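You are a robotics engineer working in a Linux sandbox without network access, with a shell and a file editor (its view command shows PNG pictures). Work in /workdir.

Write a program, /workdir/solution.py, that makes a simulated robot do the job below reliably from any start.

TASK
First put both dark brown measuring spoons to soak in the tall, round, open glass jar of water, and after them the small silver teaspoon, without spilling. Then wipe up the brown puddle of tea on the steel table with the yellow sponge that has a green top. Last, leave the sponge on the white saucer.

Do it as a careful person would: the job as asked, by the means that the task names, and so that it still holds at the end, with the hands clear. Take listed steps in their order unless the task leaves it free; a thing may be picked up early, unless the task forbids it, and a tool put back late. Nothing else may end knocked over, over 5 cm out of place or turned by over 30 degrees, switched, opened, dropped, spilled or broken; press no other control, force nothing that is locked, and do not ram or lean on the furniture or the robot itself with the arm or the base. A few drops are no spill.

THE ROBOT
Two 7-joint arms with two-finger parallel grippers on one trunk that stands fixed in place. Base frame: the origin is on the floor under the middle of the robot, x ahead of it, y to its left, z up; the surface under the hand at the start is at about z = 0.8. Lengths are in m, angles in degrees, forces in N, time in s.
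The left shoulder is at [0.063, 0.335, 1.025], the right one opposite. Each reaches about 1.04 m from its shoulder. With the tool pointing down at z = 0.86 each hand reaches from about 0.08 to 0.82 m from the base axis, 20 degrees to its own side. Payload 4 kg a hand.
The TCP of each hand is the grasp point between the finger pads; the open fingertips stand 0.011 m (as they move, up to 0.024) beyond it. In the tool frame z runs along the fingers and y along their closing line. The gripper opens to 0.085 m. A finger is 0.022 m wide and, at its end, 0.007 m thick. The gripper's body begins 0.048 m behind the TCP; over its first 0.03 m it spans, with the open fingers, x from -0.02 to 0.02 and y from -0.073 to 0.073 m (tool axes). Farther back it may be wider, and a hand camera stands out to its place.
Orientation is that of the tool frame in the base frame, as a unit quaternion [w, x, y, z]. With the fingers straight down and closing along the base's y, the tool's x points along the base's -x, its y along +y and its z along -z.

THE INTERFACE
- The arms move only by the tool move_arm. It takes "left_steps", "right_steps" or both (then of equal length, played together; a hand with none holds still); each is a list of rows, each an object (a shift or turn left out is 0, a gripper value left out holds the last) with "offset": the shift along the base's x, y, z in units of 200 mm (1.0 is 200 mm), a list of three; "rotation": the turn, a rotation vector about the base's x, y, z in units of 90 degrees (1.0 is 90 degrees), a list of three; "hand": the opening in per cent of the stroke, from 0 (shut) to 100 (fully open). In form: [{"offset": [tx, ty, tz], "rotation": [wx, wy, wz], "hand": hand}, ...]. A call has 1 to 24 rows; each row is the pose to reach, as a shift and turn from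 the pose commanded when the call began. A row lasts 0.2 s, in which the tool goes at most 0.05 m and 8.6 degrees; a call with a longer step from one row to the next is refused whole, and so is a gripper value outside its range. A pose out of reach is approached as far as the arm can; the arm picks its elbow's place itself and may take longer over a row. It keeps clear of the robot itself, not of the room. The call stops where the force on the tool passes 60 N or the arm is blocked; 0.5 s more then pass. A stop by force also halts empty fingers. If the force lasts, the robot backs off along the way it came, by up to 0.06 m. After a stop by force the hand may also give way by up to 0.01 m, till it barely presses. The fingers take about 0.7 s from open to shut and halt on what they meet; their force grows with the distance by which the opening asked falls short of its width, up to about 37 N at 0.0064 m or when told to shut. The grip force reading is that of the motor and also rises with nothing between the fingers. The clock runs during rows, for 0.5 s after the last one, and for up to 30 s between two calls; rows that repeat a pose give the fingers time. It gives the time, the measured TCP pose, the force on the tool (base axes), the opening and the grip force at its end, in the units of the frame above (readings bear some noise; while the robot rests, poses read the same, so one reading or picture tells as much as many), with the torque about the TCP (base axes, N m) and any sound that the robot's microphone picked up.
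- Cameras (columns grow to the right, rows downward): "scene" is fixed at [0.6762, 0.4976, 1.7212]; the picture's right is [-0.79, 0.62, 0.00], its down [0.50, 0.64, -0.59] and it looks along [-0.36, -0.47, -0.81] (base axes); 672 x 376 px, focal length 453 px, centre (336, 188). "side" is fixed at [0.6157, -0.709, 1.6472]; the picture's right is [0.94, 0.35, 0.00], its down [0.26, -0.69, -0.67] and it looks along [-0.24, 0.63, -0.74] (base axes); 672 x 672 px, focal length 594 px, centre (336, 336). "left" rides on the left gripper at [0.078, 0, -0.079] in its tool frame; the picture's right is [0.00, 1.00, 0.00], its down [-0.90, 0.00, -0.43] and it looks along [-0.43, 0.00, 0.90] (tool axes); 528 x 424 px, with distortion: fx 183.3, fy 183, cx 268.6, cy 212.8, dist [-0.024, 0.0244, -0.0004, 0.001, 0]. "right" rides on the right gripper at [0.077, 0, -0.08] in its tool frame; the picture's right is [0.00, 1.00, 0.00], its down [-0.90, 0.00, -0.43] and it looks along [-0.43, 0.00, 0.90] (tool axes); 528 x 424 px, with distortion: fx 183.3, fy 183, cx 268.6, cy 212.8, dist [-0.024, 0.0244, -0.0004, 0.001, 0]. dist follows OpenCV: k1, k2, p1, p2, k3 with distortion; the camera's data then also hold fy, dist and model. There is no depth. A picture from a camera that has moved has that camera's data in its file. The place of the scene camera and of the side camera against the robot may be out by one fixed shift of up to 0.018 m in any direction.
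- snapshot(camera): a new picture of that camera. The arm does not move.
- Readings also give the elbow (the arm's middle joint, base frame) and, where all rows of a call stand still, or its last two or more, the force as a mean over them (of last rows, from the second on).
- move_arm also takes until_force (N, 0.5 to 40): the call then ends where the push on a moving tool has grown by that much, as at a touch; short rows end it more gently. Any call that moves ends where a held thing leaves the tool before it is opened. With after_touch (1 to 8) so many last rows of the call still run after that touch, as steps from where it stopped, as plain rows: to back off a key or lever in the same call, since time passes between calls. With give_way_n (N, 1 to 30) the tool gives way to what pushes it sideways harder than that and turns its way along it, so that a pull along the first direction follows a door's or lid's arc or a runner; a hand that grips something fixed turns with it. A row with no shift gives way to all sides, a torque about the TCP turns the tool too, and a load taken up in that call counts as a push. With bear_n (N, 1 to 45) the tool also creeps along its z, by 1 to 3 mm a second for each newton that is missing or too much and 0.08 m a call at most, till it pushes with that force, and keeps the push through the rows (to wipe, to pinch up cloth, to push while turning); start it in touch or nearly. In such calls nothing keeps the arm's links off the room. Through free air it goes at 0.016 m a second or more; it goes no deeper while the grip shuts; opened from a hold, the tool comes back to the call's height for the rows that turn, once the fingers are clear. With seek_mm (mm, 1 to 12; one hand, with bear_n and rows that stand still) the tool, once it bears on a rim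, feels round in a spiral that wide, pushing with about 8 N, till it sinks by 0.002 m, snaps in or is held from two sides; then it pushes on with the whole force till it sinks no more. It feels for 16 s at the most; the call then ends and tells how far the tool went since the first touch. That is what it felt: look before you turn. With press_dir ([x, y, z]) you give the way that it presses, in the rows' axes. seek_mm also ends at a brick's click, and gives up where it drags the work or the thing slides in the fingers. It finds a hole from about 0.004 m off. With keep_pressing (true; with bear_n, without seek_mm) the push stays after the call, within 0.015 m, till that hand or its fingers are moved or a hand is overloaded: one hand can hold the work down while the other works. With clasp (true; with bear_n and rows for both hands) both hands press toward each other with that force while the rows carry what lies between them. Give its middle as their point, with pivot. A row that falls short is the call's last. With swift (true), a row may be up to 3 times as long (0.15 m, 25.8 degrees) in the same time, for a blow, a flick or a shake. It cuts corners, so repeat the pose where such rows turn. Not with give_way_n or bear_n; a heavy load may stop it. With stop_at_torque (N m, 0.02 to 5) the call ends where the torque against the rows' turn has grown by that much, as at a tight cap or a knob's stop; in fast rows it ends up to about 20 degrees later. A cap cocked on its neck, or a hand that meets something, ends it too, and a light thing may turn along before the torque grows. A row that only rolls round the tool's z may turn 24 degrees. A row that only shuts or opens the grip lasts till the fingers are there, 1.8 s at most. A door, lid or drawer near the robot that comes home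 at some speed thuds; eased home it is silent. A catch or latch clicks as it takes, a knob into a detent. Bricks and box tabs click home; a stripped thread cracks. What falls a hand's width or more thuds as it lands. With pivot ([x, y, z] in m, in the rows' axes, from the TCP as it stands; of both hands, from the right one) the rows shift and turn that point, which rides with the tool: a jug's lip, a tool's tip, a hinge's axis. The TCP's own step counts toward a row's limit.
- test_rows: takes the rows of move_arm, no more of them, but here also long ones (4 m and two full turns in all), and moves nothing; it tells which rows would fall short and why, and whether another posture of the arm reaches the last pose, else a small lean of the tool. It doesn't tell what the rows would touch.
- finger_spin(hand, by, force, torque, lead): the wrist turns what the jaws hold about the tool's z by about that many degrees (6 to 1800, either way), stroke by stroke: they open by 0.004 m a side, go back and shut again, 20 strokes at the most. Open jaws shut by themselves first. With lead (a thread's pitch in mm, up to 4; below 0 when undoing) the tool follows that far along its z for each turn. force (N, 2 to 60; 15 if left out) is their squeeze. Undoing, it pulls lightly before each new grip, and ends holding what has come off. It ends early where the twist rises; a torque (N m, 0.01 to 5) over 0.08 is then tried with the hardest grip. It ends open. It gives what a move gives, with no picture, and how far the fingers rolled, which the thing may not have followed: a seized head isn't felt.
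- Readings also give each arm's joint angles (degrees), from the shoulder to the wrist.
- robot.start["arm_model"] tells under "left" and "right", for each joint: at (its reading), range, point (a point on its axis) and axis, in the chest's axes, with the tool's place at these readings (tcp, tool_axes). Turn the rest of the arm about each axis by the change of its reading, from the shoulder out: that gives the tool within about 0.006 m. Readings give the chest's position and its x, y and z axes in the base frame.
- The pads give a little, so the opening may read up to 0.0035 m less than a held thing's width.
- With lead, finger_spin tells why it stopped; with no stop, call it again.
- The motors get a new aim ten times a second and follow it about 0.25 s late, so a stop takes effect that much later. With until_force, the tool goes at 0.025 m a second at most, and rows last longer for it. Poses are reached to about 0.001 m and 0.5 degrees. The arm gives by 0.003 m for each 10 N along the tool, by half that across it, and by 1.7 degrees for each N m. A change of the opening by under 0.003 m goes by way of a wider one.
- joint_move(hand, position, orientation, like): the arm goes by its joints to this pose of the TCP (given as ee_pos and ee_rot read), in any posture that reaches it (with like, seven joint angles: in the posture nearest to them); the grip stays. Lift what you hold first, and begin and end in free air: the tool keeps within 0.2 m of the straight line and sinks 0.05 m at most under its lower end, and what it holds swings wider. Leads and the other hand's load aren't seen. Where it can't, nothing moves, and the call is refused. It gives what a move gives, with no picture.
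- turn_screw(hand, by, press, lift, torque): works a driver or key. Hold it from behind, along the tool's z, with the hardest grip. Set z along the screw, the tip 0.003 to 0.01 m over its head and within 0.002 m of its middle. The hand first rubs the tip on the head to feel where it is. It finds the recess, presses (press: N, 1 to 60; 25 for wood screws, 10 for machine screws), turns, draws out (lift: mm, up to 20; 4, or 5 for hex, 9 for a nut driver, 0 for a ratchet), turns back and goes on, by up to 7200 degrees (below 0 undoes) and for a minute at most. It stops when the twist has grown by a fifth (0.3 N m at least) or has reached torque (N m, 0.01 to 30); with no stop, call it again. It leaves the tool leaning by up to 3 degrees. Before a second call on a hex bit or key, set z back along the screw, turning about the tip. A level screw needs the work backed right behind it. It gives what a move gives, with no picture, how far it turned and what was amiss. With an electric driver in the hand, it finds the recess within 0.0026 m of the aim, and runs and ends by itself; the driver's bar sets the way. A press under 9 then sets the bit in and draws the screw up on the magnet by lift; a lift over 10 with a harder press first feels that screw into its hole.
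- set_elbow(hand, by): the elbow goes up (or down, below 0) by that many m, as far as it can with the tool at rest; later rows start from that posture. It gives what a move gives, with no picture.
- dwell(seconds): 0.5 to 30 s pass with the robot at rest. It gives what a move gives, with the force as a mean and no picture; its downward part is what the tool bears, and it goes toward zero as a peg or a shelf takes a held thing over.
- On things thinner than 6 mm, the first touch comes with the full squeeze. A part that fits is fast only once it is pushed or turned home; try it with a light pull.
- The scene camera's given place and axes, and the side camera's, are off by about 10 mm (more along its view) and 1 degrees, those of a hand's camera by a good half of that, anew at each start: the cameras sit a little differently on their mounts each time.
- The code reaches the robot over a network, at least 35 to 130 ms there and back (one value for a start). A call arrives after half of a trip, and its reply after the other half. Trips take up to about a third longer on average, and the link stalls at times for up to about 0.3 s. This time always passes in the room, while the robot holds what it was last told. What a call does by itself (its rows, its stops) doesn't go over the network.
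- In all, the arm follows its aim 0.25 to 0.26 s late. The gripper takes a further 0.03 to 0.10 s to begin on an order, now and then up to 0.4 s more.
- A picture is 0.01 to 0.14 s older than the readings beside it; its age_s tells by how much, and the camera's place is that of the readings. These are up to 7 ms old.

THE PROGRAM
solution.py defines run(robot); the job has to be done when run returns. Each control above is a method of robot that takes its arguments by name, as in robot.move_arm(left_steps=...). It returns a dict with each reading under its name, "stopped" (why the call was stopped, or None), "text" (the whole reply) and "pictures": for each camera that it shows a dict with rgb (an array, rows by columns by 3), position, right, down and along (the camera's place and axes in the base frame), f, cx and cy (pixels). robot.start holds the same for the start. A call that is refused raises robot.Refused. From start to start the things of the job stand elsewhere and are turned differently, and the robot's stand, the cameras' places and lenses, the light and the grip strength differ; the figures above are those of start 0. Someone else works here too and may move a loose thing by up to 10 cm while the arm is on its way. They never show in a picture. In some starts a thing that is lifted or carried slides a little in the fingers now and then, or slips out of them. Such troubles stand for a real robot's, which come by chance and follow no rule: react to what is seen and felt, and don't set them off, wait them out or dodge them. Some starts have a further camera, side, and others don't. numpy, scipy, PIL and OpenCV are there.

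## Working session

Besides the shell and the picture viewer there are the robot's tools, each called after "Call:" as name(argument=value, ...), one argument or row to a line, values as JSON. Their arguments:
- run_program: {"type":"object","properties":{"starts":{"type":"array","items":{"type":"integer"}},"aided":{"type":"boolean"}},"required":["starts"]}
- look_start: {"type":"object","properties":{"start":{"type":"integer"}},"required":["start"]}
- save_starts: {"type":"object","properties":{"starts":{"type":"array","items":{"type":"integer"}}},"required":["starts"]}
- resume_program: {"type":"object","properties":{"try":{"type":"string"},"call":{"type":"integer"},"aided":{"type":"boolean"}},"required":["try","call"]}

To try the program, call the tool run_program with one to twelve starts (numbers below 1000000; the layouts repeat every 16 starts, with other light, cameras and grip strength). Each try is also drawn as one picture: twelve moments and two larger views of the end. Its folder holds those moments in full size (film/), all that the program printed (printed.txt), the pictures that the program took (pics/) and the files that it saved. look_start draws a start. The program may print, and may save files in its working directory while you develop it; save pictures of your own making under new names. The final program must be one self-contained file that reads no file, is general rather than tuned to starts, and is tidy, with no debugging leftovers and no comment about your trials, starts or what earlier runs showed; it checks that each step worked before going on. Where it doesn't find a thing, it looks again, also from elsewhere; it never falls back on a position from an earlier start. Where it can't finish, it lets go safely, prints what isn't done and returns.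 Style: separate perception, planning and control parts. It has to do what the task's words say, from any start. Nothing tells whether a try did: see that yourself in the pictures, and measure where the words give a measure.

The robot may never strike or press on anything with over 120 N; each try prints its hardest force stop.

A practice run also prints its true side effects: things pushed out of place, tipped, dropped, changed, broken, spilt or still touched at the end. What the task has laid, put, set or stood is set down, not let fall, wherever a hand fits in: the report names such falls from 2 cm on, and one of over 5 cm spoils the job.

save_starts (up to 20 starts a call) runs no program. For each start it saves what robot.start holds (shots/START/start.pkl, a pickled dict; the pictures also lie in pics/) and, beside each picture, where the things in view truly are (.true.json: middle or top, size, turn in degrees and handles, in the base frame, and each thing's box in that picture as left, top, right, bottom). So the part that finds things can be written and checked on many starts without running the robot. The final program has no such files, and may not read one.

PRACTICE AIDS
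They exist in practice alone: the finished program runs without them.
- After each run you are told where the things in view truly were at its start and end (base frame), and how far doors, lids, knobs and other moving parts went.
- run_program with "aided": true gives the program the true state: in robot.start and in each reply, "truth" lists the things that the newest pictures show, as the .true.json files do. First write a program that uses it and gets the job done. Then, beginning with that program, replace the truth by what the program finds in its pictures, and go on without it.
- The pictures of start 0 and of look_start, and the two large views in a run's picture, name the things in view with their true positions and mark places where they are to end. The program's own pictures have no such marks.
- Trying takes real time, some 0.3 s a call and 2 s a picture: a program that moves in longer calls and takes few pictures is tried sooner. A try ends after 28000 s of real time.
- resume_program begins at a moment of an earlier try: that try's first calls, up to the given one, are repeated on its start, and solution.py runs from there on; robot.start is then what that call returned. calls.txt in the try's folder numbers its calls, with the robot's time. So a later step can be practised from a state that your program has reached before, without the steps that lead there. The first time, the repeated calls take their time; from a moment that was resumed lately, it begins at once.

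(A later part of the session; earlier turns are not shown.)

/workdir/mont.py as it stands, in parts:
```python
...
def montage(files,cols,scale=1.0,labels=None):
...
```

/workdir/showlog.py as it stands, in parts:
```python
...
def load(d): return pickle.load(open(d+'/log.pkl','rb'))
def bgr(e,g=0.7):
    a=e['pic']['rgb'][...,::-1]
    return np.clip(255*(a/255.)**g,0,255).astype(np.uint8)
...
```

View /workdir/v/a.png

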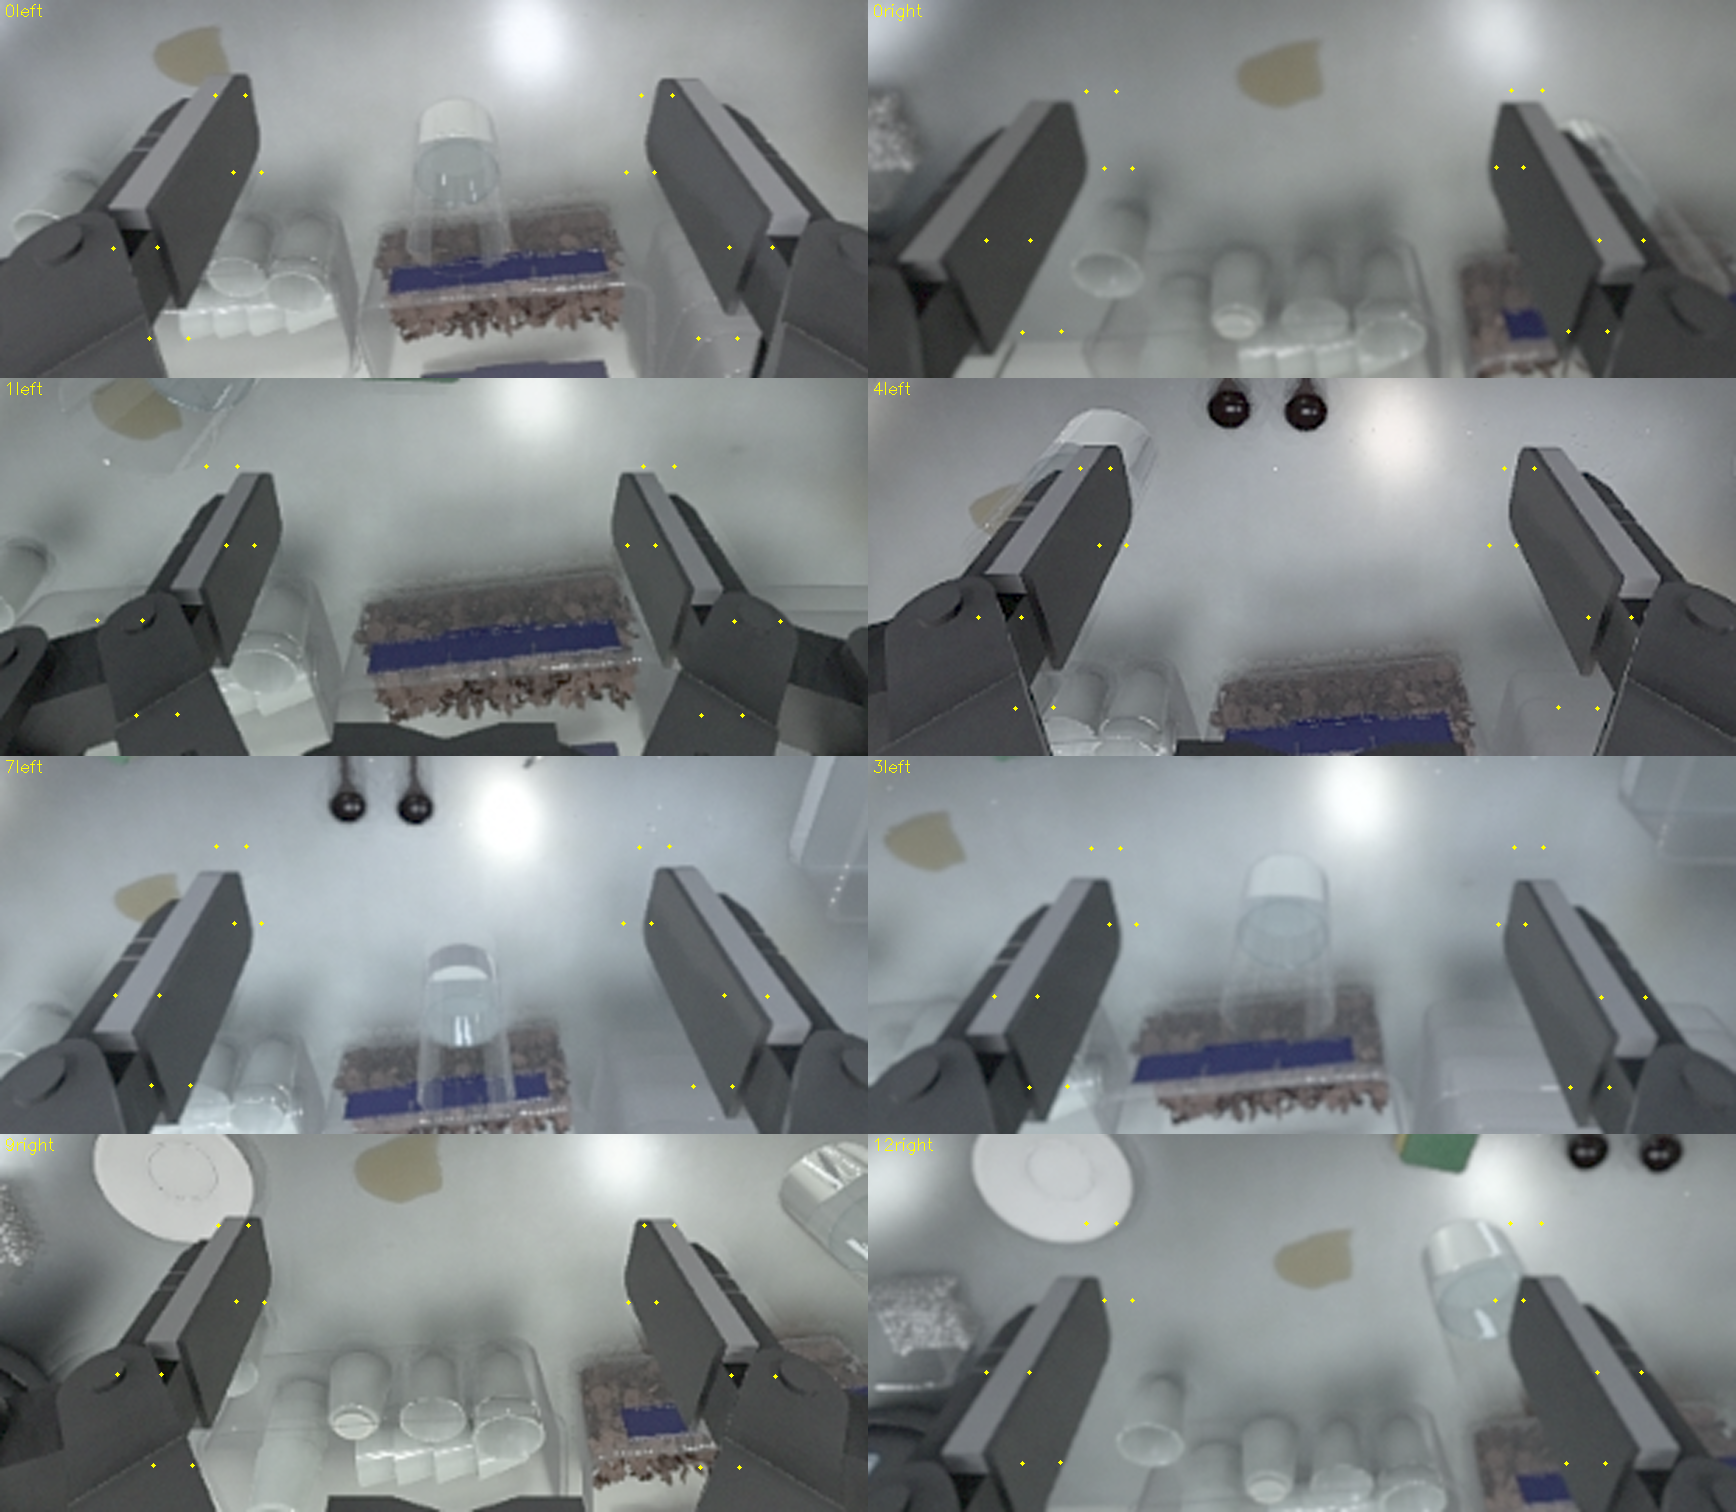

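```bash
cd /workdir; ls; cat base.py; cat geo.py; cat showlog.py; cat mont.py
```

```text
base.py
geo.py
kin.py
mont.py
pics
runs
shots
showlog.py
solution.py
start0
t1.py
v
import numpy as np, pickle, time
from scipy.spatial.transform import Rotation as Rot
def pose(r,h):
    q=r[h+'_ee_rot']; return np.array(r[h+'_ee_pos'],float), Rot.from_quat([q[1],q[2],q[3],q[0]]).as_matrix()
DOWN=np.diag([-1.,1,-1])
def Rz(a): return Rot.from_euler('z',a,degrees=True).as_matrix()
def Ry(a): return Rot.from_euler('y',a,degrees=True).as_matrix()
def Rx(a): return Rot.from_euler('x',a,degrees=True).as_matrix()
class Bot:
    def __init__(s,robot):
        s.r=robot; s.last=robot.start; s.n=0; s.log=[]
    def go(s,h,p=None,R=None,hand=None,step=0.04,dstep=8,**kw):
        p0,R0=pose(s.last,h)
        p=p0 if p is None else np.array(p,float); R=R0 if R is None else R
        rv=Rot.from_matrix(R@R0.T).as_rotvec(); d=p-p0
        n=max(1,int(np.ceil(max(np.linalg.norm(d)/step,np.degrees(np.linalg.norm(rv))/dstep))))
        k=0
        while k<n:
            m=min(24,n-k)
            rows=[dict(offset=list(d*(i+1)/n/0.2),rotation=list(rv*(i+1)/n/(np.pi/2))) for i in range(m)]
            if hand is not None:
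                for r in rows:r['hand']=hand
            s.last=s.r.move_arm(**{h+'_steps':rows},**kw); k+=m
            if s.last['stopped']: print('STOP',s.last['stopped']);break
        p1,R1=pose(s.last,h)
        print(h,'err',np.round(p1-p,4),round(np.degrees(Rot.from_matrix(R1@R.T).magnitude()),2),s.last[h+'_joint angles'],s.last[h+'_force'],s.last[h+'_opening'],s.last['time'])
        return s.last
    def grip(s,h,v):
        s.last=s.r.move_arm(**{h+'_steps':[dict(hand=v)]})
        print('grip',v,s.last[h+'_opening'],s.last[h+'_grasp_force'],s.last['time'])
    def snap(s,c,tag=''):
        r=s.r.snapshot(camera=c)
        s.log.append(dict(cam=c,tag=tag,pic=r['pictures'][c],read={k:v for k,v in s.last.items() if k not in('pictures','text')}))
        return r
    def save(s,f='log.pkl'):
        pickle.dump(s.log,open(f,'wb'))
def unit(v): v=np.asarray(v,float); return v/np.linalg.norm(v)
def frame(z,x):
    z=unit(z); x=unit(np.asarray(x)-np.dot(x,z)*z); return np.stack([x,np.cross(z,x),z],1)
def tilted(az,tilt,cam_up=True):
    "tool points toward azimuth az, tilt from vertical; camera on upper side or lower"
    a=np.radians(az);t=np.radians(tilt); h=np.array([np.cos(a),np.sin(a),0])
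    z=h*np.sin(t)+np.array([0,0,-np.cos(t)]); x=h*np.cos(t)+np.array([0,0,np.sin(t)])
    return frame(z,x if cam_up else -x)
def truth(b,c='side'):
    r=b.snap(c); T=r['truth']; T=T['things'] if isinstance(T,dict) else T
    b.log[-1]['truth']=T
    return T
def show(T,name):
    for t in T:
        if name in t['name']: print('   T',{k:v for k,v in t.items() if k!='box'})
def quat(R):
    q=Rot.from_matrix(R).as_quat(); return [float(q[3]),float(q[0]),float(q[1]),float(q[2])]
def ik(h,p,R,flip=False):
    s=-1 if h=='left' else 1
    S=np.array([0.06,-s*0.33,1.0247]);L1,L2,L3=0.4208,0.3143,0.3095
    W=np.asarray(p)-L3*R[:,2]-S; d=np.linalg.norm(W)
    if not 0.11<d<L1+L2: return None
    az=np.degrees(np.arctan2(W[1],W[0]))
    q4=180-np.degrees(np.arccos((L1*L1+L2*L2-d*d)/(2*L1*L2)))
    q2=np.degrees(np.arccos(W[2]/d)-np.arccos((L1*L1+d*d-L2*L2)/(2*L1*d)))
    a,b,c=Rot.from_matrix((Rz(az)@Ry(q2+q4)).T@R@Rz(180)).as_euler('ZYZ',degrees=True)
    if flip: a,b,c=a+180,-b,c+180
    w=lambda x:(x+180)%360-180
    return np.array([s*az,q2,0,q4,w(-s*a),b,w(-s*c)])
def jm(b,h,p,R,flip=False):
    q=ik(h,p,R,flip); t=b.last['time']
    b.last=b.r.joint_move(hand=h,position=[float(x) for x in p],orientation=quat(R),like=[float(x) for x in q])
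    p1,R1=pose(b.last,h)
    print('jm',np.round(q),b.last[h+'_joint angles'],np.round(p1-p,4),round(np.degrees(Rot.from_matrix(R1@R.T).magnitude()),2),round(b.last['time']-t,1),b.last['stopped'])
def thing(T,name): return [t for t in T if name in t['name']]
import numpy as np,cv2
from base import *
def proj(pic,P):
    P=np.asarray(P,float)-pic['position']
    z=P@pic['along']; x=P@pic['right']/z; y=P@pic['down']/z
    if 'dist' in pic:
        k1,k2,p1,p2,k3=pic['dist']; r2=x*x+y*y; g=1+r2*(k1+r2*(k2+r2*k3))
        x,y=x*g+2*p1*x*y+p2*(r2+2*x*x), y*g+p1*(r2+2*y*y)+2*p2*x*y
    return np.stack([pic['f']*x+pic['cx'],pic.get('fy',pic['f'])*y+pic['cy']],-1)
def plane(pic,o,u,v,ur,vr,res,g=0.6,grid=0.02):
    a=np.arange(ur[0],ur[1],res);b=np.arange(vr[0],vr[1],res)
    A,B=np.meshgrid(a,b); P=o+A[...,None]*u+B[...,None]*v
    q=proj(pic,P).astype(np.float32)
    im=cv2.remap(pic['rgb'][...,::-1].copy(),q[...,0],q[...,1],cv2.INTER_CUBIC)
    im=np.clip(255*(im/255.)**g,0,255).astype(np.uint8)
    if grid:
        ov=im.copy()
        for t in np.arange(np.ceil(ur[0]/grid)*grid,ur[1],grid):
            c=int(round((t-ur[0])/res)); cv2.line(ov,(c,0),(c,im.shape[0]),(0,0,255) if abs(t)<1e-6 else (0,255,255),1); cv2.putText(im,f'{t*100:.0f}',(c+1,im.shape[0]-4),0,0.35,(0,255,0),1);cv2.putText(ov,f'{t*100:.0f}',(c+1,im.shape[0]-4),0,0.35,(0,255,0),1)
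        for t in np.arange(np.ceil(vr[0]/grid)*grid,vr[1],grid):
            c=int(round((t-vr[0])/res)); cv2.line(ov,(0,c),(im.shape[1],c),(0,0,255) if abs(t)<1e-6 else (0,255,255),1); cv2.putText(im,f'{t*100:.0f}',(1,c-2),0,0.35,(0,255,0),1);cv2.putText(ov,f'{t*100:.0f}',(1,c-2),0,0.35,(0,255,0),1)
        im=cv2.addWeighted(im,0.75,ov,0.25,0)
    return im
import sys,pickle
from mont import *
def load(d): return pickle.load(open(d+'/log.pkl','rb'))
def bgr(e,g=0.7):
    a=e['pic']['rgb'][...,::-1]
    return np.clip(255*(a/255.)**g,0,255).astype(np.uint8)
if __name__=='__main__':
    L=load(sys.argv[1]); idx=[int(x) for x in sys.argv[4:]] or range(len(L))
    cv2.imwrite('v/a.png',montage([bgr(L[i]) for i in idx],int(sys.argv[2]),float(sys.argv[3]),[f"{i} {L[i]['cam']} {L[i]['tag']}" for i in idx]))
import sys,cv2,numpy as np
def montage(files,cols,scale=1.0,labels=None):
    ims=[cv2.imread(f) if isinstance(f,str) else f for f in files]
    ims=[cv2.resize(i,None,fx=scale,fy=scale,interpolation=cv2.INTER_CUBIC if scale>1 else cv2.INTER_AREA) for i in ims]
    h=max(i.shape[0] for i in ims);w=max(i.shape[1] for i in ims)
    rows=(len(ims)+cols-1)//cols
    M=np.zeros((rows*h,cols*w,3),np.uint8)
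    for k,i in enumerate(ims):
        if i.ndim==2:i=cv2.cvtColor(i,cv2.COLOR_GRAY2BGR)
        i=i.copy()
        if labels: cv2.putText(i,str(labels[k]),(4,16),0,0.55,(0,255,255),1)
        M[k//cols*h:k//cols*h+i.shape[0],k%cols*w:k%cols*w+i.shape[1]]=i
    return M
```

```bash
cd /workdir; cat kin.py; cat t1.py; cat shots/0/pics/000_scene.true.json | head -c 5000; echo; cat shots/0/pics/000_left.json; ls runs/*; 
```

```text
import numpy as np,pickle
from base import *
def unroll(model,chest):
    ax=np.array(model['axis']);pt=np.array(model['point'])+chest;tcp=np.array(model['tcp'])+chest;R=np.array(model['tool_axes']).T
    at=np.array(model['at'])
    for i in range(7):
        M=Rot.from_rotvec(-np.radians(at[i])*unit(ax[i])).as_matrix();o=pt[i].copy()
        ax[i+1:]=ax[i+1:]@M.T;pt[i+1:]=(pt[i+1:]-o)@M.T+o;tcp=M@(tcp-o)+o;R=M@R
    return ax,pt,tcp,R
if __name__=='__main__':
    np.set_printoptions(precision=4,suppress=True)
    for s in (0,9):
      d=pickle.load(open(f'shots/{s}/start.pkl','rb'))
      for h in('left','right'):
        for x in unroll(d['arm_model'][h],np.array(d['chest position'])): print(x)
from geo import *
from mont import *
ims=[];lab=[]
for s,h in ((0,'left'),(0,'right'),(1,'left'),(4,'left'),(7,'left'),(3,'left'),(9,'right'),(12,'right')):
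    d=pickle.load(open(f'shots/{s}/start.pkl','rb')); pic=d['pictures'][h]; p,R=pose(d,h)
    print(s,h,np.round(R.T@(pic['position']-p),4),np.round(R.T@pic['along'],3),pic['f'],pic['cx'],pic['cy'],pic['dist'])
    im=np.clip(255*(pic['rgb'][...,::-1]/255.)**0.55,0,255).astype(np.uint8)
    k=2.8; im=cv2.resize(im[215:350,110:420],None,fx=k,fy=k,interpolation=cv2.INTER_CUBIC)
    for sg in(-1,1):
        for x in(-0.011,0.011):
            for y in(0.0426,0.0491):
                for z in(-0.0265,0.011):
                    q=(proj(pic,p+R@[x,sg*y,z])-[110,215]+0.5)*k-0.5
                    cv2.circle(im,tuple(int(round(v)) for v in q),2,(0,255,255),-1)
    ims.append(im);lab.append(f'{s}{h}')
cv2.imwrite('v/a.png',montage(ims,2,1,lab))
{"time_s": 0.0, "things": [{"name": "measuring spoon", "centre": [0.372, 0.199, 0.803], "size": [0.19, 0.039, 0.022], "yaw": 0.0, "tilt": 6, "foot_top_z": [0.782, 0.824], "box": [324, 243, 395, 297]}, {"name": "glass storage jar", "centre": [0.686, 0.18, 0.882], "size": [0.1, 0.1, 0.164], "yaw": -151.0, "tilt": 0, "foot_top_z": [0.8, 0.964], "box": [181, 298, 256, 376]}, {"name": "measuring spoon", "centre": [0.369, 0.128, 0.803], "size": [0.19, 0.039, 0.022], "yaw": 0.0, "tilt": 6, "foot_top_z": [0.782, 0.824], "box": [305, 222, 375, 271]}, {"name": "teaspoon", "centre": [0.321, 0.294, 0.807], "size": [0.14, 0.029, 0.014], "yaw": 62.0, "tilt": 0, "foot_top_z": [0.8, 0.814], "handles": [[0.312, 0.277, 0.807]], "box": [397, 259, 422, 319]}, {"name": "sponge", "centre": [0.298, -0.138, 0.816], "corners": [[0.335, -0.098, 0.803], [0.275, -0.089, 0.803], [0.261, -0.178, 0.829], [0.321, -0.187, 0.803]], "top_z": 0.832, "box": [278, 137, 316, 177]}, {"name": "saucer", "centre": [0.382, -0.373, 0.81], "size": [0.15, 0.148, 0.02], "yaw": -66.0,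 "tilt": 0, "foot_top_z": [0.8, 0.82], "box": [193, 99, 249, 139]}]}
{"position": [0.2605, 0.1653, 1.3086], "right": [0.0011, 1.0, 0.0005], "down": [0.9029, -0.0012, 0.4298], "along": [0.4298, -0.0, -0.9029], "f": 183.3, "cx": 268.6, "cy": 212.8, "fy": 183.0, "dist": [-0.024, 0.0244, -0.0004, 0.001, 0], "model": "radial", "age_s": 0.041}runs/002_start0:
calls.txt
film
film.png
log.pkl
pics
printed.txt
solution.py

runs/003_start0:
calls.txt
film
film.png
log.pkl
pics
printed.txt
solution.py

runs/004_start7:
calls.txt
film
film.png
log.pkl
pics
printed.txt
solution.py

runs/005_start3:
calls.txt
film
film.png
log.pkl
pics
printed.txt
solution.py

runs/006_start3:
calls.txt
film
film.png
log.pkl
pics
printed.txt
solution.py
```

View /workdir/start0/pics/000_scene.png

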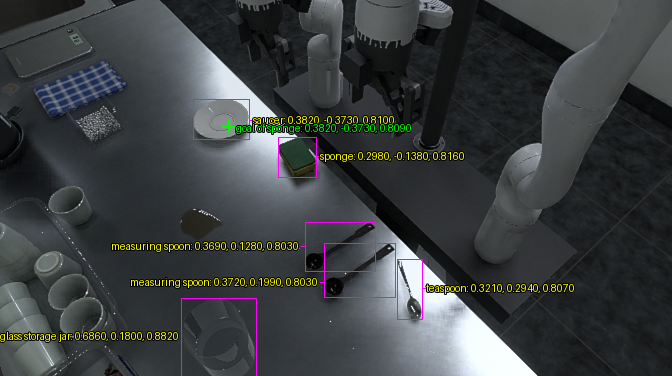

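```bash
cd /workdir; python3 -c "
import json,pickle,numpy as np
for s in range(16):
    d=pickle.load(open(f'shots/{s}/start.pkl','rb'))
    T={}
    for c in d['pictures']:
        for t in json.load(open(f'shots/{s}/pics/000_{c}.true.json'))['things']:
            T[(t['name'],tuple(t['centre']))]=t
    print(s,list(d['pictures']),np.round(d['pictures']['scene']['position'],2),np.round(d['left_ee_pos'],2),np.round(d['right_ee_pos'],2))
    print('   ',' | '.join(f\"{k[0][:5]} {k[1][0]:.3f},{k[1][1]:.3f} {t.get('yaw','')}\" for k,t in sorted(T.items())))
"
python3 -c "
from mont import *
cv2.imwrite('v/a.png',montage([f'shots/{s}/pics/000_scene.png' for s in range(16)],3,0.95,list(range(16))))"
```

```text
0 ['scene', 'right', 'left', 'side'] [0.68 0.5  1.72] [0.34 0.16 1.23] [ 0.36 -0.1   1.16]
    glass 0.686,0.180 -151.0 | measu 0.369,0.128 0.0 | measu 0.372,0.199 0.0 | sauce 0.382,-0.373 -66.0 | spong 0.298,-0.138  | teasp 0.321,0.294 62.0
1 ['scene', 'right', 'left', 'side'] [0.75 0.5  1.79] [0.42 0.19 1.16] [ 0.36 -0.1   1.16]
    glass 0.502,-0.013 173.0 | measu 0.370,0.128 0.0 | measu 0.373,0.199 0.0 | sauce 0.438,-0.464 -74.0 | spong 0.513,0.152  | teasp 0.392,0.393 129.0
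2 ['scene', 'right', 'left', 'side'] [ 0.41 -0.82  1.51] [0.41 0.22 1.16] [ 0.36 -0.09  1.16]
    glass 0.726,0.331 -95.0 | measu 0.419,0.128 0.0 | measu 0.422,0.199 0.0 | sauce 0.375,-0.381 -90.0 | spong 0.348,-0.073  | teasp 0.416,0.455 -89.0
3 ['scene', 'right', 'left', 'side'] [0.64 0.69 1.73] [0.38 0.26 1.2 ] [ 0.37 -0.09  1.16]
    glass 0.695,0.229 52.0 | measu 0.419,0.078 0.0 | measu 0.422,0.149 0.0 | sauce 0.444,-0.228 109.0 | spong 0.466,-0.032  | teasp 0.461,0.465 -108.0
4 ['scene', 'right', 'left', 'side'] [ 0.83 -0.26  1.73] [0.38 0.26 1.16] [ 0.37 -0.09  1.18]
    glass 0.600,0.050 64.0 | measu 0.470,0.178 0.0 | measu 0.473,0.249 0.0 | sauce 0.456,-0.202 23.0 | spong 0.393,0.058  | teasp 0.423,0.370 -13.0
5 ['scene', 'right', 'left', 'side'] [ 1.01 -0.37  1.66] [0.42 0.18 1.16] [ 0.36 -0.11  1.16]
    glass 0.539,0.283 -155.0 | measu 0.420,0.078 0.0 | measu 0.423,0.149 0.0 | sauce 0.418,-0.415 133.0 | spong 0.417,-0.056  | teasp 0.376,0.276 -172.0
6 ['scene', 'right', 'left', 'side'] [ 0.59 -0.53  1.77] [0.33 0.18 1.22] [ 0.36 -0.12  1.15]
    glass 0.619,0.288 142.0 | measu 0.370,0.128 0.0 | measu 0.373,0.199 0.0 | sauce 0.314,-0.344 3.0 | spong 0.282,-0.172  | teasp 0.302,0.382 -36.0
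7 ['scene', 'right', 'left', 'side'] [0.59 0.59 1.71] [0.33 0.18 1.21] [ 0.34 -0.16  1.21]
    glass 0.805,0.200 140.0 | measu 0.470,0.078 0.0 | measu 0.473,0.149 0.0 | sauce 0.521,-0.435 -1.0 | spong 0.432,-0.153  | teasp 0.458,0.314 134.0
8 ['scene', 'right', 'left', 'side'] [ 0.8  -0.66  1.51] [0.4  0.23 1.16] [ 0.37 -0.08  1.2 ]
    glass 0.742,0.368 -103.0 | measu 0.420,0.128 0.0 | measu 0.423,0.199 0.0 | sauce 0.488,-0.260 178.0 | spong 0.459,0.033  | teasp 0.361,0.323 35.0
9 ['scene', 'right', 'left', 'side'] [1.   0.21 1.8 ] [0.36 0.28 1.21] [ 0.46 -0.04  1.16]
    glass 0.651,0.350 20.0 | measu 0.420,0.178 0.0 | measu 0.423,0.249 0.0 | sauce 0.641,-0.293 93.0 | spong 0.416,0.035  | teasp 0.371,0.377 141.0
10 ['scene', 'right', 'left', 'side'] [ 0.77 -0.66  1.73] [0.4  0.23 1.16] [ 0.35 -0.13  1.16]
    glass 0.581,0.080 170.0 | measu 0.420,0.128 0.0 | measu 0.423,0.199 0.0 | sauce 0.526,-0.405 -67.0 | spong 0.365,0.003  | teasp 0.434,0.432 96.0
11 ['scene', 'right', 'left', 'side'] [0.67 0.51 1.72] [0.35 0.14 1.21] [ 0.32 -0.19  1.23]
    glass 0.677,-0.038 152.0 | measu 0.420,0.078 0.0 | measu 0.423,0.149 0.0 | sauce 0.650,-0.336 162.0 | spong 0.485,-0.171  | teasp 0.400,0.240 9.0
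12 ['scene', 'right', 'left', 'side'] [0.92 0.41 1.86] [0.34 0.15 1.21] [ 0.35 -0.14  1.18]
    glass 0.628,0.034 119.0 | measu 0.420,0.128 0.0 | measu 0.423,0.199 0.0 | sauce 0.523,-0.381 -146.0 | spong 0.460,-0.012  | teasp 0.469,0.539 176.0
13 ['scene', 'right', 'left', 'side'] [ 0.79 -0.59  1.8 ] [0.34 0.17 1.23] [ 0.35 -0.14  1.21]
    glass 0.731,0.252 -31.0 | measu 0.470,0.078 0.0 | measu 0.473,0.149 0.0 | sauce 0.566,-0.416 67.0 | spong 0.628,-0.050  | teasp 0.445,0.451 23.0
14 ['scene', 'right', 'left', 'side'] [0.96 1.07 1.73] [0.39 0.25 1.16] [ 0.37 -0.08  1.15]
    glass 0.729,0.080 -165.0 | measu 0.420,0.128 0.0 | measu 0.423,0.199 0.0 | sauce 0.438,-0.348 -26.0 | spong 0.346,-0.058  | teasp 0.403,0.536 -3.0
15 ['scene', 'right', 'left', 'side'] [0.98 0.35 1.82] [0.34 0.17 1.2 ] [ 0.41 -0.2   1.16]
    glass 0.727,-0.009 5.0 | measu 0.419,0.128 0.0 | measu 0.422,0.199 0.0 | sauce 0.643,-0.326 133.0 | spong 0.340,-0.252  | teasp 0.360,0.411 -151.0
```

View /workdir/v/a.png

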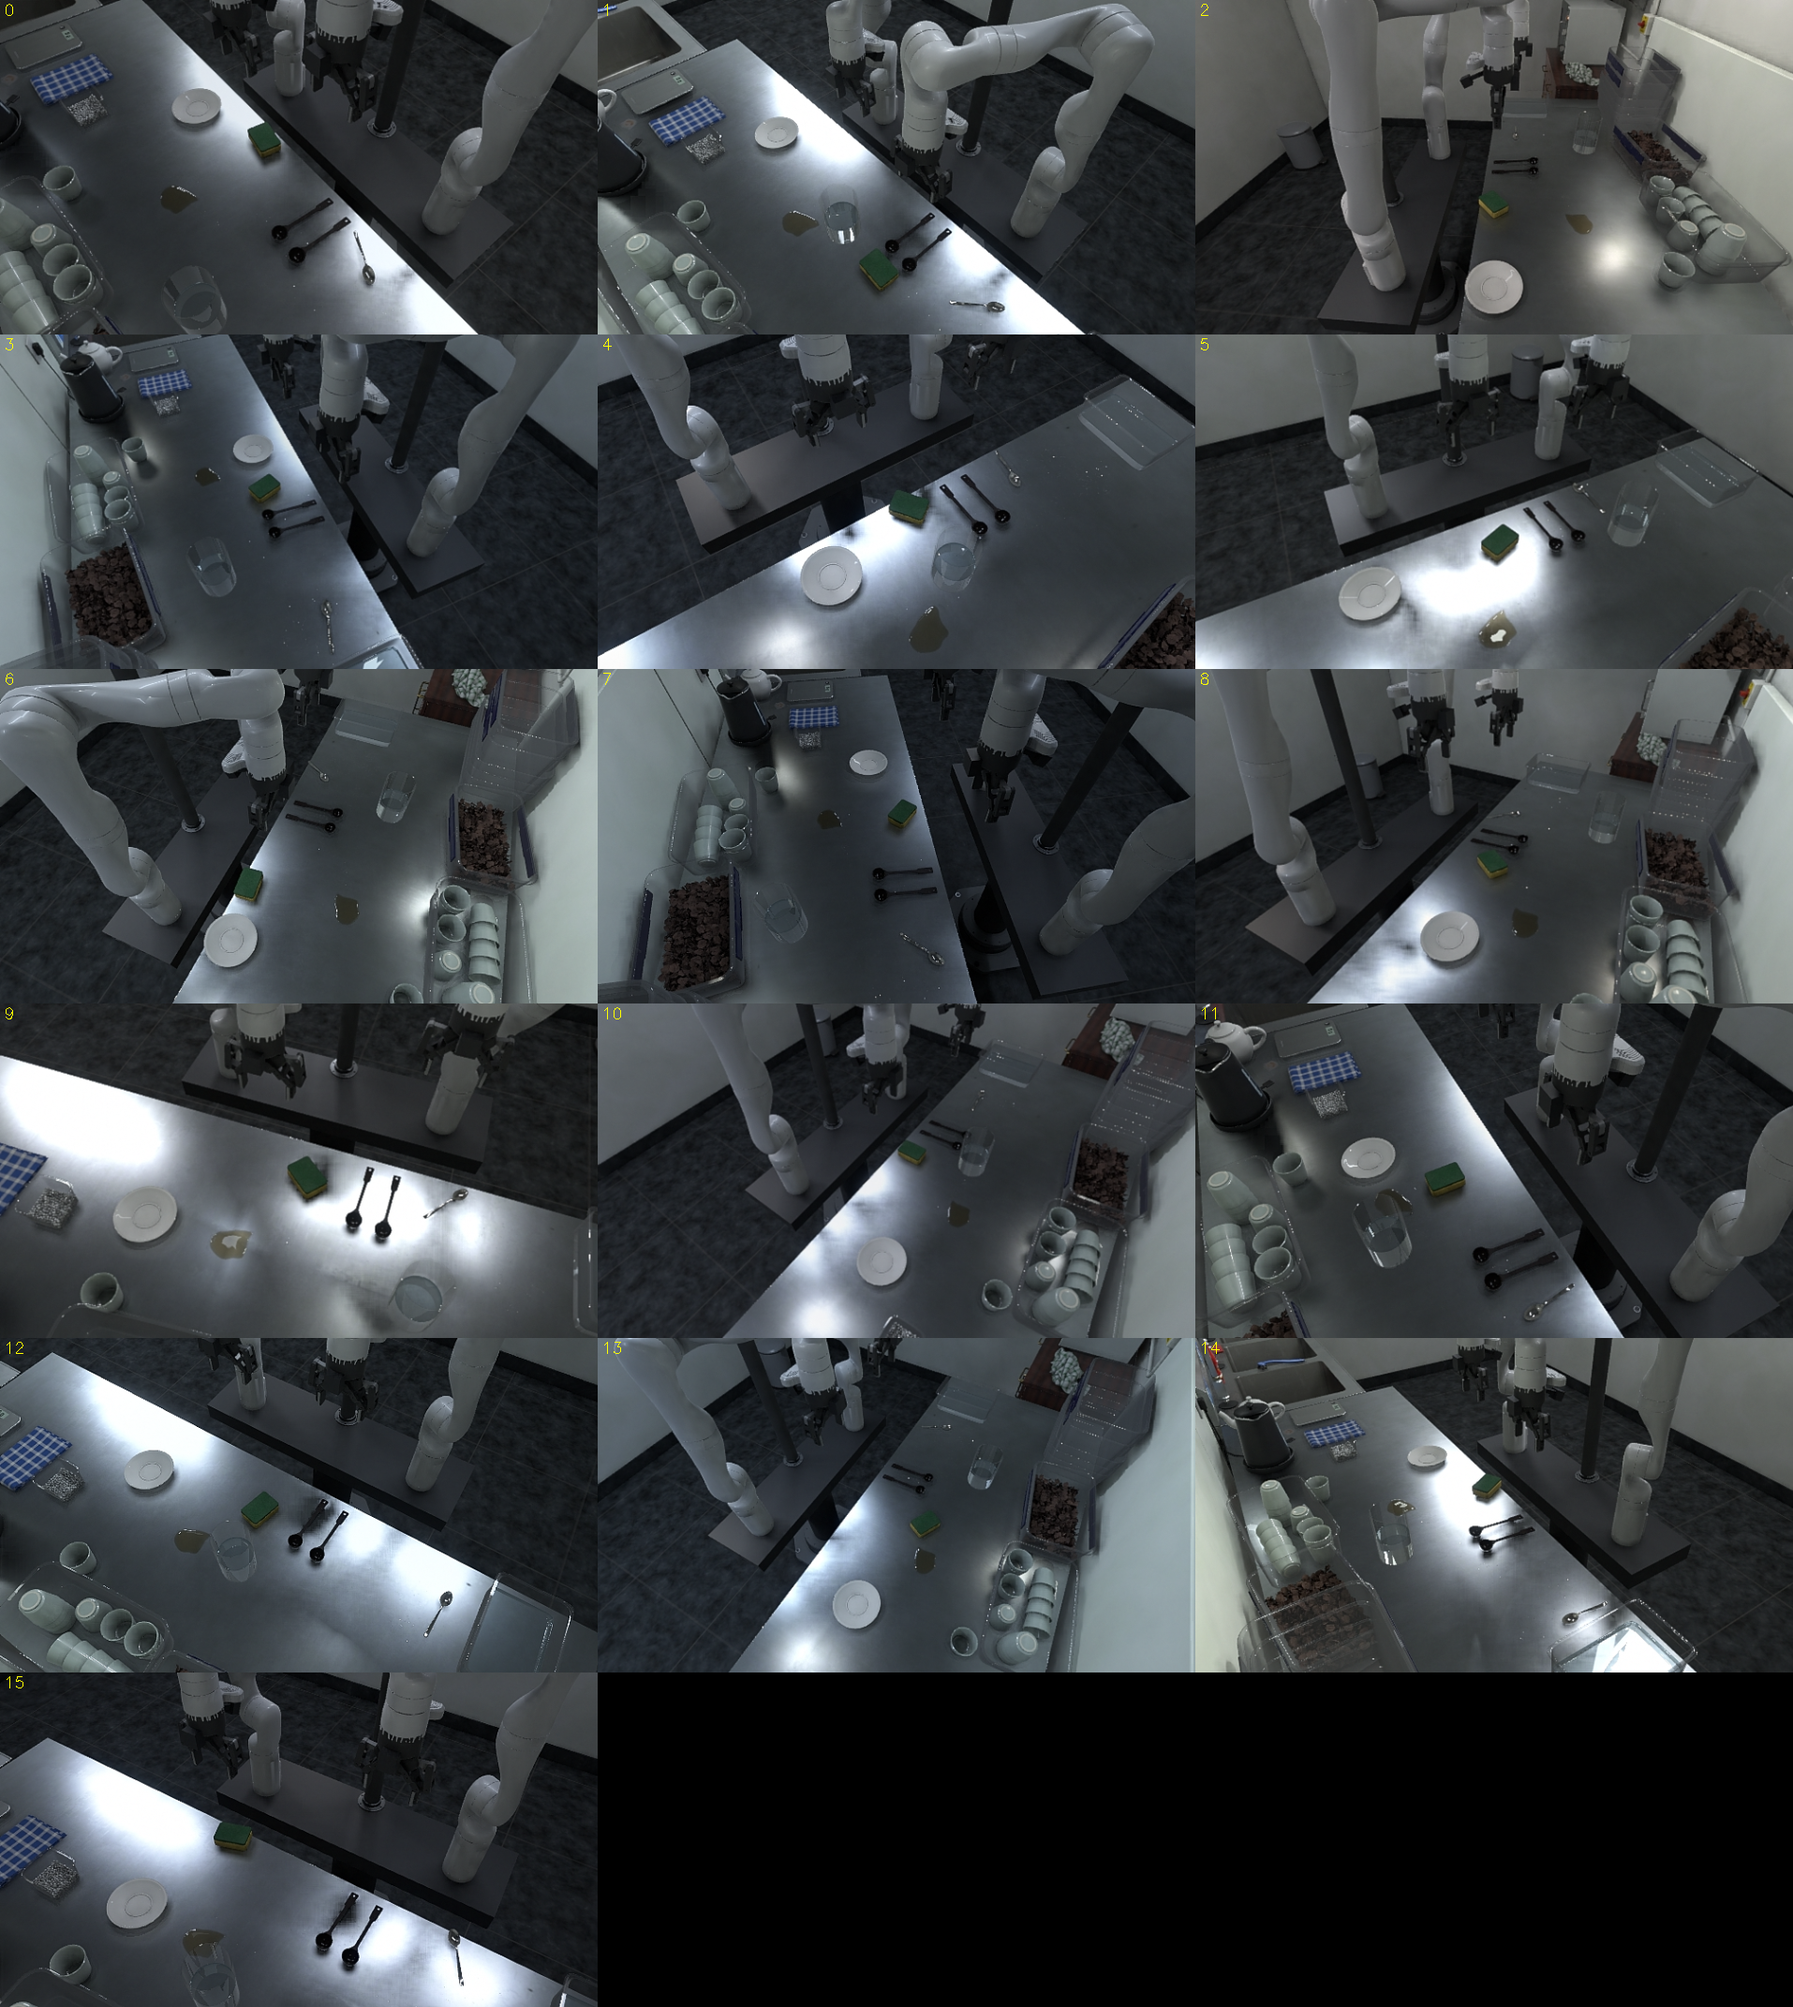

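```bash
cd /workdir; python3 -c "
from showlog import *
for d in ('runs/003_start0','runs/005_start3'):
    L=load(d); print(d,[(i,e['cam'],e['tag']) for i,e in enumerate(L)])
L=load('runs/005_start3')
idx=[i for i,e in enumerate(L) if e['cam'] in('left','right')]
cv2.imwrite('v/a.png',montage([bgr(L[i]) for i in idx],4,0.9,[f'{i} {L[i][\"tag\"]}' for i in idx]))
"; sed -n '/^def run/,$p' runs/005_start3/solution.py
```

```text
runs/003_start0 [(0, 'left', ''), (1, 'left', ''), (2, 'left', ''), (3, 'left', ''), (4, 'left', ''), (5, 'left', ''), (6, 'left', ''), (7, 'left', ''), (8, 'side', ''), (9, 'left', ''), (10, 'side', ''), (11, 'left', ''), (12, 'left', ''), (13, 'side', ''), (14, 'left', ''), (15, 'side', ''), (16, 'left', ''), (17, 'side', ''), (18, 'left', ''), (19, 'side', '')]
runs/005_start3 [(0, 'side', ''), (1, 'side', ''), (2, 'side', ''), (3, 'side', ''), (4, 'side', ''), (5, 'side', ''), (6, 'side', ''), (7, 'side', ''), (8, 'side', ''), (9, 'left', ''), (10, 'side', ''), (11, 'side', ''), (12, 'side', ''), (13, 'side', ''), (14, 'side', ''), (15, 'side', ''), (16, 'side', ''), (17, 'side', ''), (18, 'side', ''), (19, 'left', ''), (20, 'side', ''), (21, 'side', ''), (22, 'side', ''), (23, 'side', ''), (24, 'side', ''), (25, 'left', ''), (26, 'side', ''), (27, 'right', ''), (28, 'side', ''), (29, 'right', ''), (30, 'side', ''), (31, 'side', ''), (32, 'right', ''), (33, 'side', ''), (34, 'side', ''), (35, 'right', ''), (36, 'side', ''), (37, 'right', ''), (38, 'side', ''), (39, 'right', ''), (40, 'side', ''), (41, 'right', ''), (42, 'right', ''), (43, 'side', '')]
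def run(robot):
    b=Bot(robot)
    for k,dy in enumerate((-0.02,0.02)):
        pick(b,'measuring',0,0.02,0.1,42)
        J=np.array([*thing(truth(b),'jar')[0]['centre'][:2],0]); a=uv(0); w=uv(90)
        b.go('left',J-a*0.024+[0,0,1.17],tilted(0,88,False)); T=truth(b); show(T,'measuring')
        p,R=pose(b.last,'left')
        t=max(thing(T,'measuring'),key=lambda t:t['centre'][2]); print('inhand',R.T@(t['centre']-p))
        b.go('left',J-a*0.015+w*dy*0.8+[0,0,1.06],tilted(0,88,False))
        Ri=tilted(0,80,False)
        b.go('left',J+a*0.008+w*dy*0.8+[0,0,0.99],Ri); show(truth(b),'measuring')
        b.go('left',J+a*0.008+w*dy*0.8+[0,0,0.962],Ri,step=0.002,until_force=2.5); show(truth(b),'measuring')
        b.grip('left',45); show(truth(b),'measuring')
        b.last=b.r.dwell(seconds=2);show(truth(b),'measuring')
        p,_=pose(b.last,'left')
        b.go('left',p+[-0.02,0,0.02],Ri);b.go('left',p+[-0.03,0,0.15],Ri); show(truth(b),'measuring')
        b.go('left',J+[0.06,0,1.07],Rz(20)@DOWN); b.snap('left')
        b.go('left',[0.5,0.25,1.15],Rz(30)@DOWN)
    pick(b,'teaspoon',0,0.035,0.07,30)
    b.go('left',J-a*0.04+[0,0,1.13],tilted(0,88,False)); show(truth(b),'teaspoon')
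    b.go('left',J-a*0.04+[0,0,1.0],tilted(0,88,False)); show(truth(b),'teaspoon')
    b.grip('left',30); b.last=b.r.dwell(seconds=2); show(truth(b),'spoon')
    b.go('left',J-a*0.04+[0,0,1.13],None)
    b.go('left',J+[0.06,0,1.07],Rz(20)@DOWN); b.snap('left')
    b.go('left',[0.35,0.4,1.15],Rz(30)@DOWN)
    for k in range(2):
        t=thing(truth(b),'sponge')[0]; c=np.array(t['corners'])[:,:2]; e=[c[1]-c[0],c[2]-c[1]]; e=max(e,key=np.linalg.norm)
        yaw=(np.degrees(np.arctan2(e[1],e[0]))-20)%180-160
        R=Rz(yaw)@DOWN; g=np.array([*t['centre'][:2],0.8])
        b.go('right',g+[0,0,0.08],R)
        if k==0:b.last=b.r.dwell(seconds=2); b.snap('right')
    b.go('right',g+[0,0,0.028],R); b.grip('right',55); b.snap('right'); b.snap('side')
    b.go('right',g+[0,0,0.1],R); show(truth(b),'sponge')
    P=np.array([0.645,-0.175,0.8]); R=Rz(-90)@DOWN
    b.go('right',P+[-0.08,0,0.1],R); b.snap('right')
    b.go('right',P+[-0.08,0,0.04],R)
    b.go('right',P+[-0.08,0,0.02],R,step=0.002,until_force=4); b.snap('side')
    p,_=pose(b.last,'right')
    b.go('right',p+[0.08,0,0],R,step=0.01,bear_n=6); b.snap('side'); b.snap('right')
    p,_=pose(b.last,'right')
    b.go('right',p+[0.08,0,0],R,step=0.01,bear_n=6); show(truth(b),'sponge'); b.snap('right')
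    p,_=pose(b.last,'right')
    b.go('right',p+[0,0,0.1],R); b.snap('side')
    b.go('right',P+[0,-0.1,0.15],R); b.snap('right')
    t=thing(truth(b),'saucer')[0]; g=np.array([*t['centre'][:2],0.8])
    b.go('right',g+[0,0,0.1],R);b.snap('right');b.go('right',g+[0,0,0.05],R)
    b.go('right',g+[0,0,0.02],R,step=0.002,until_force=2.5)
    b.grip('right',100); b.go('right',g+[0,0,0.15],R); b.snap('right'); show(truth(b),'s')
    b.save()
```

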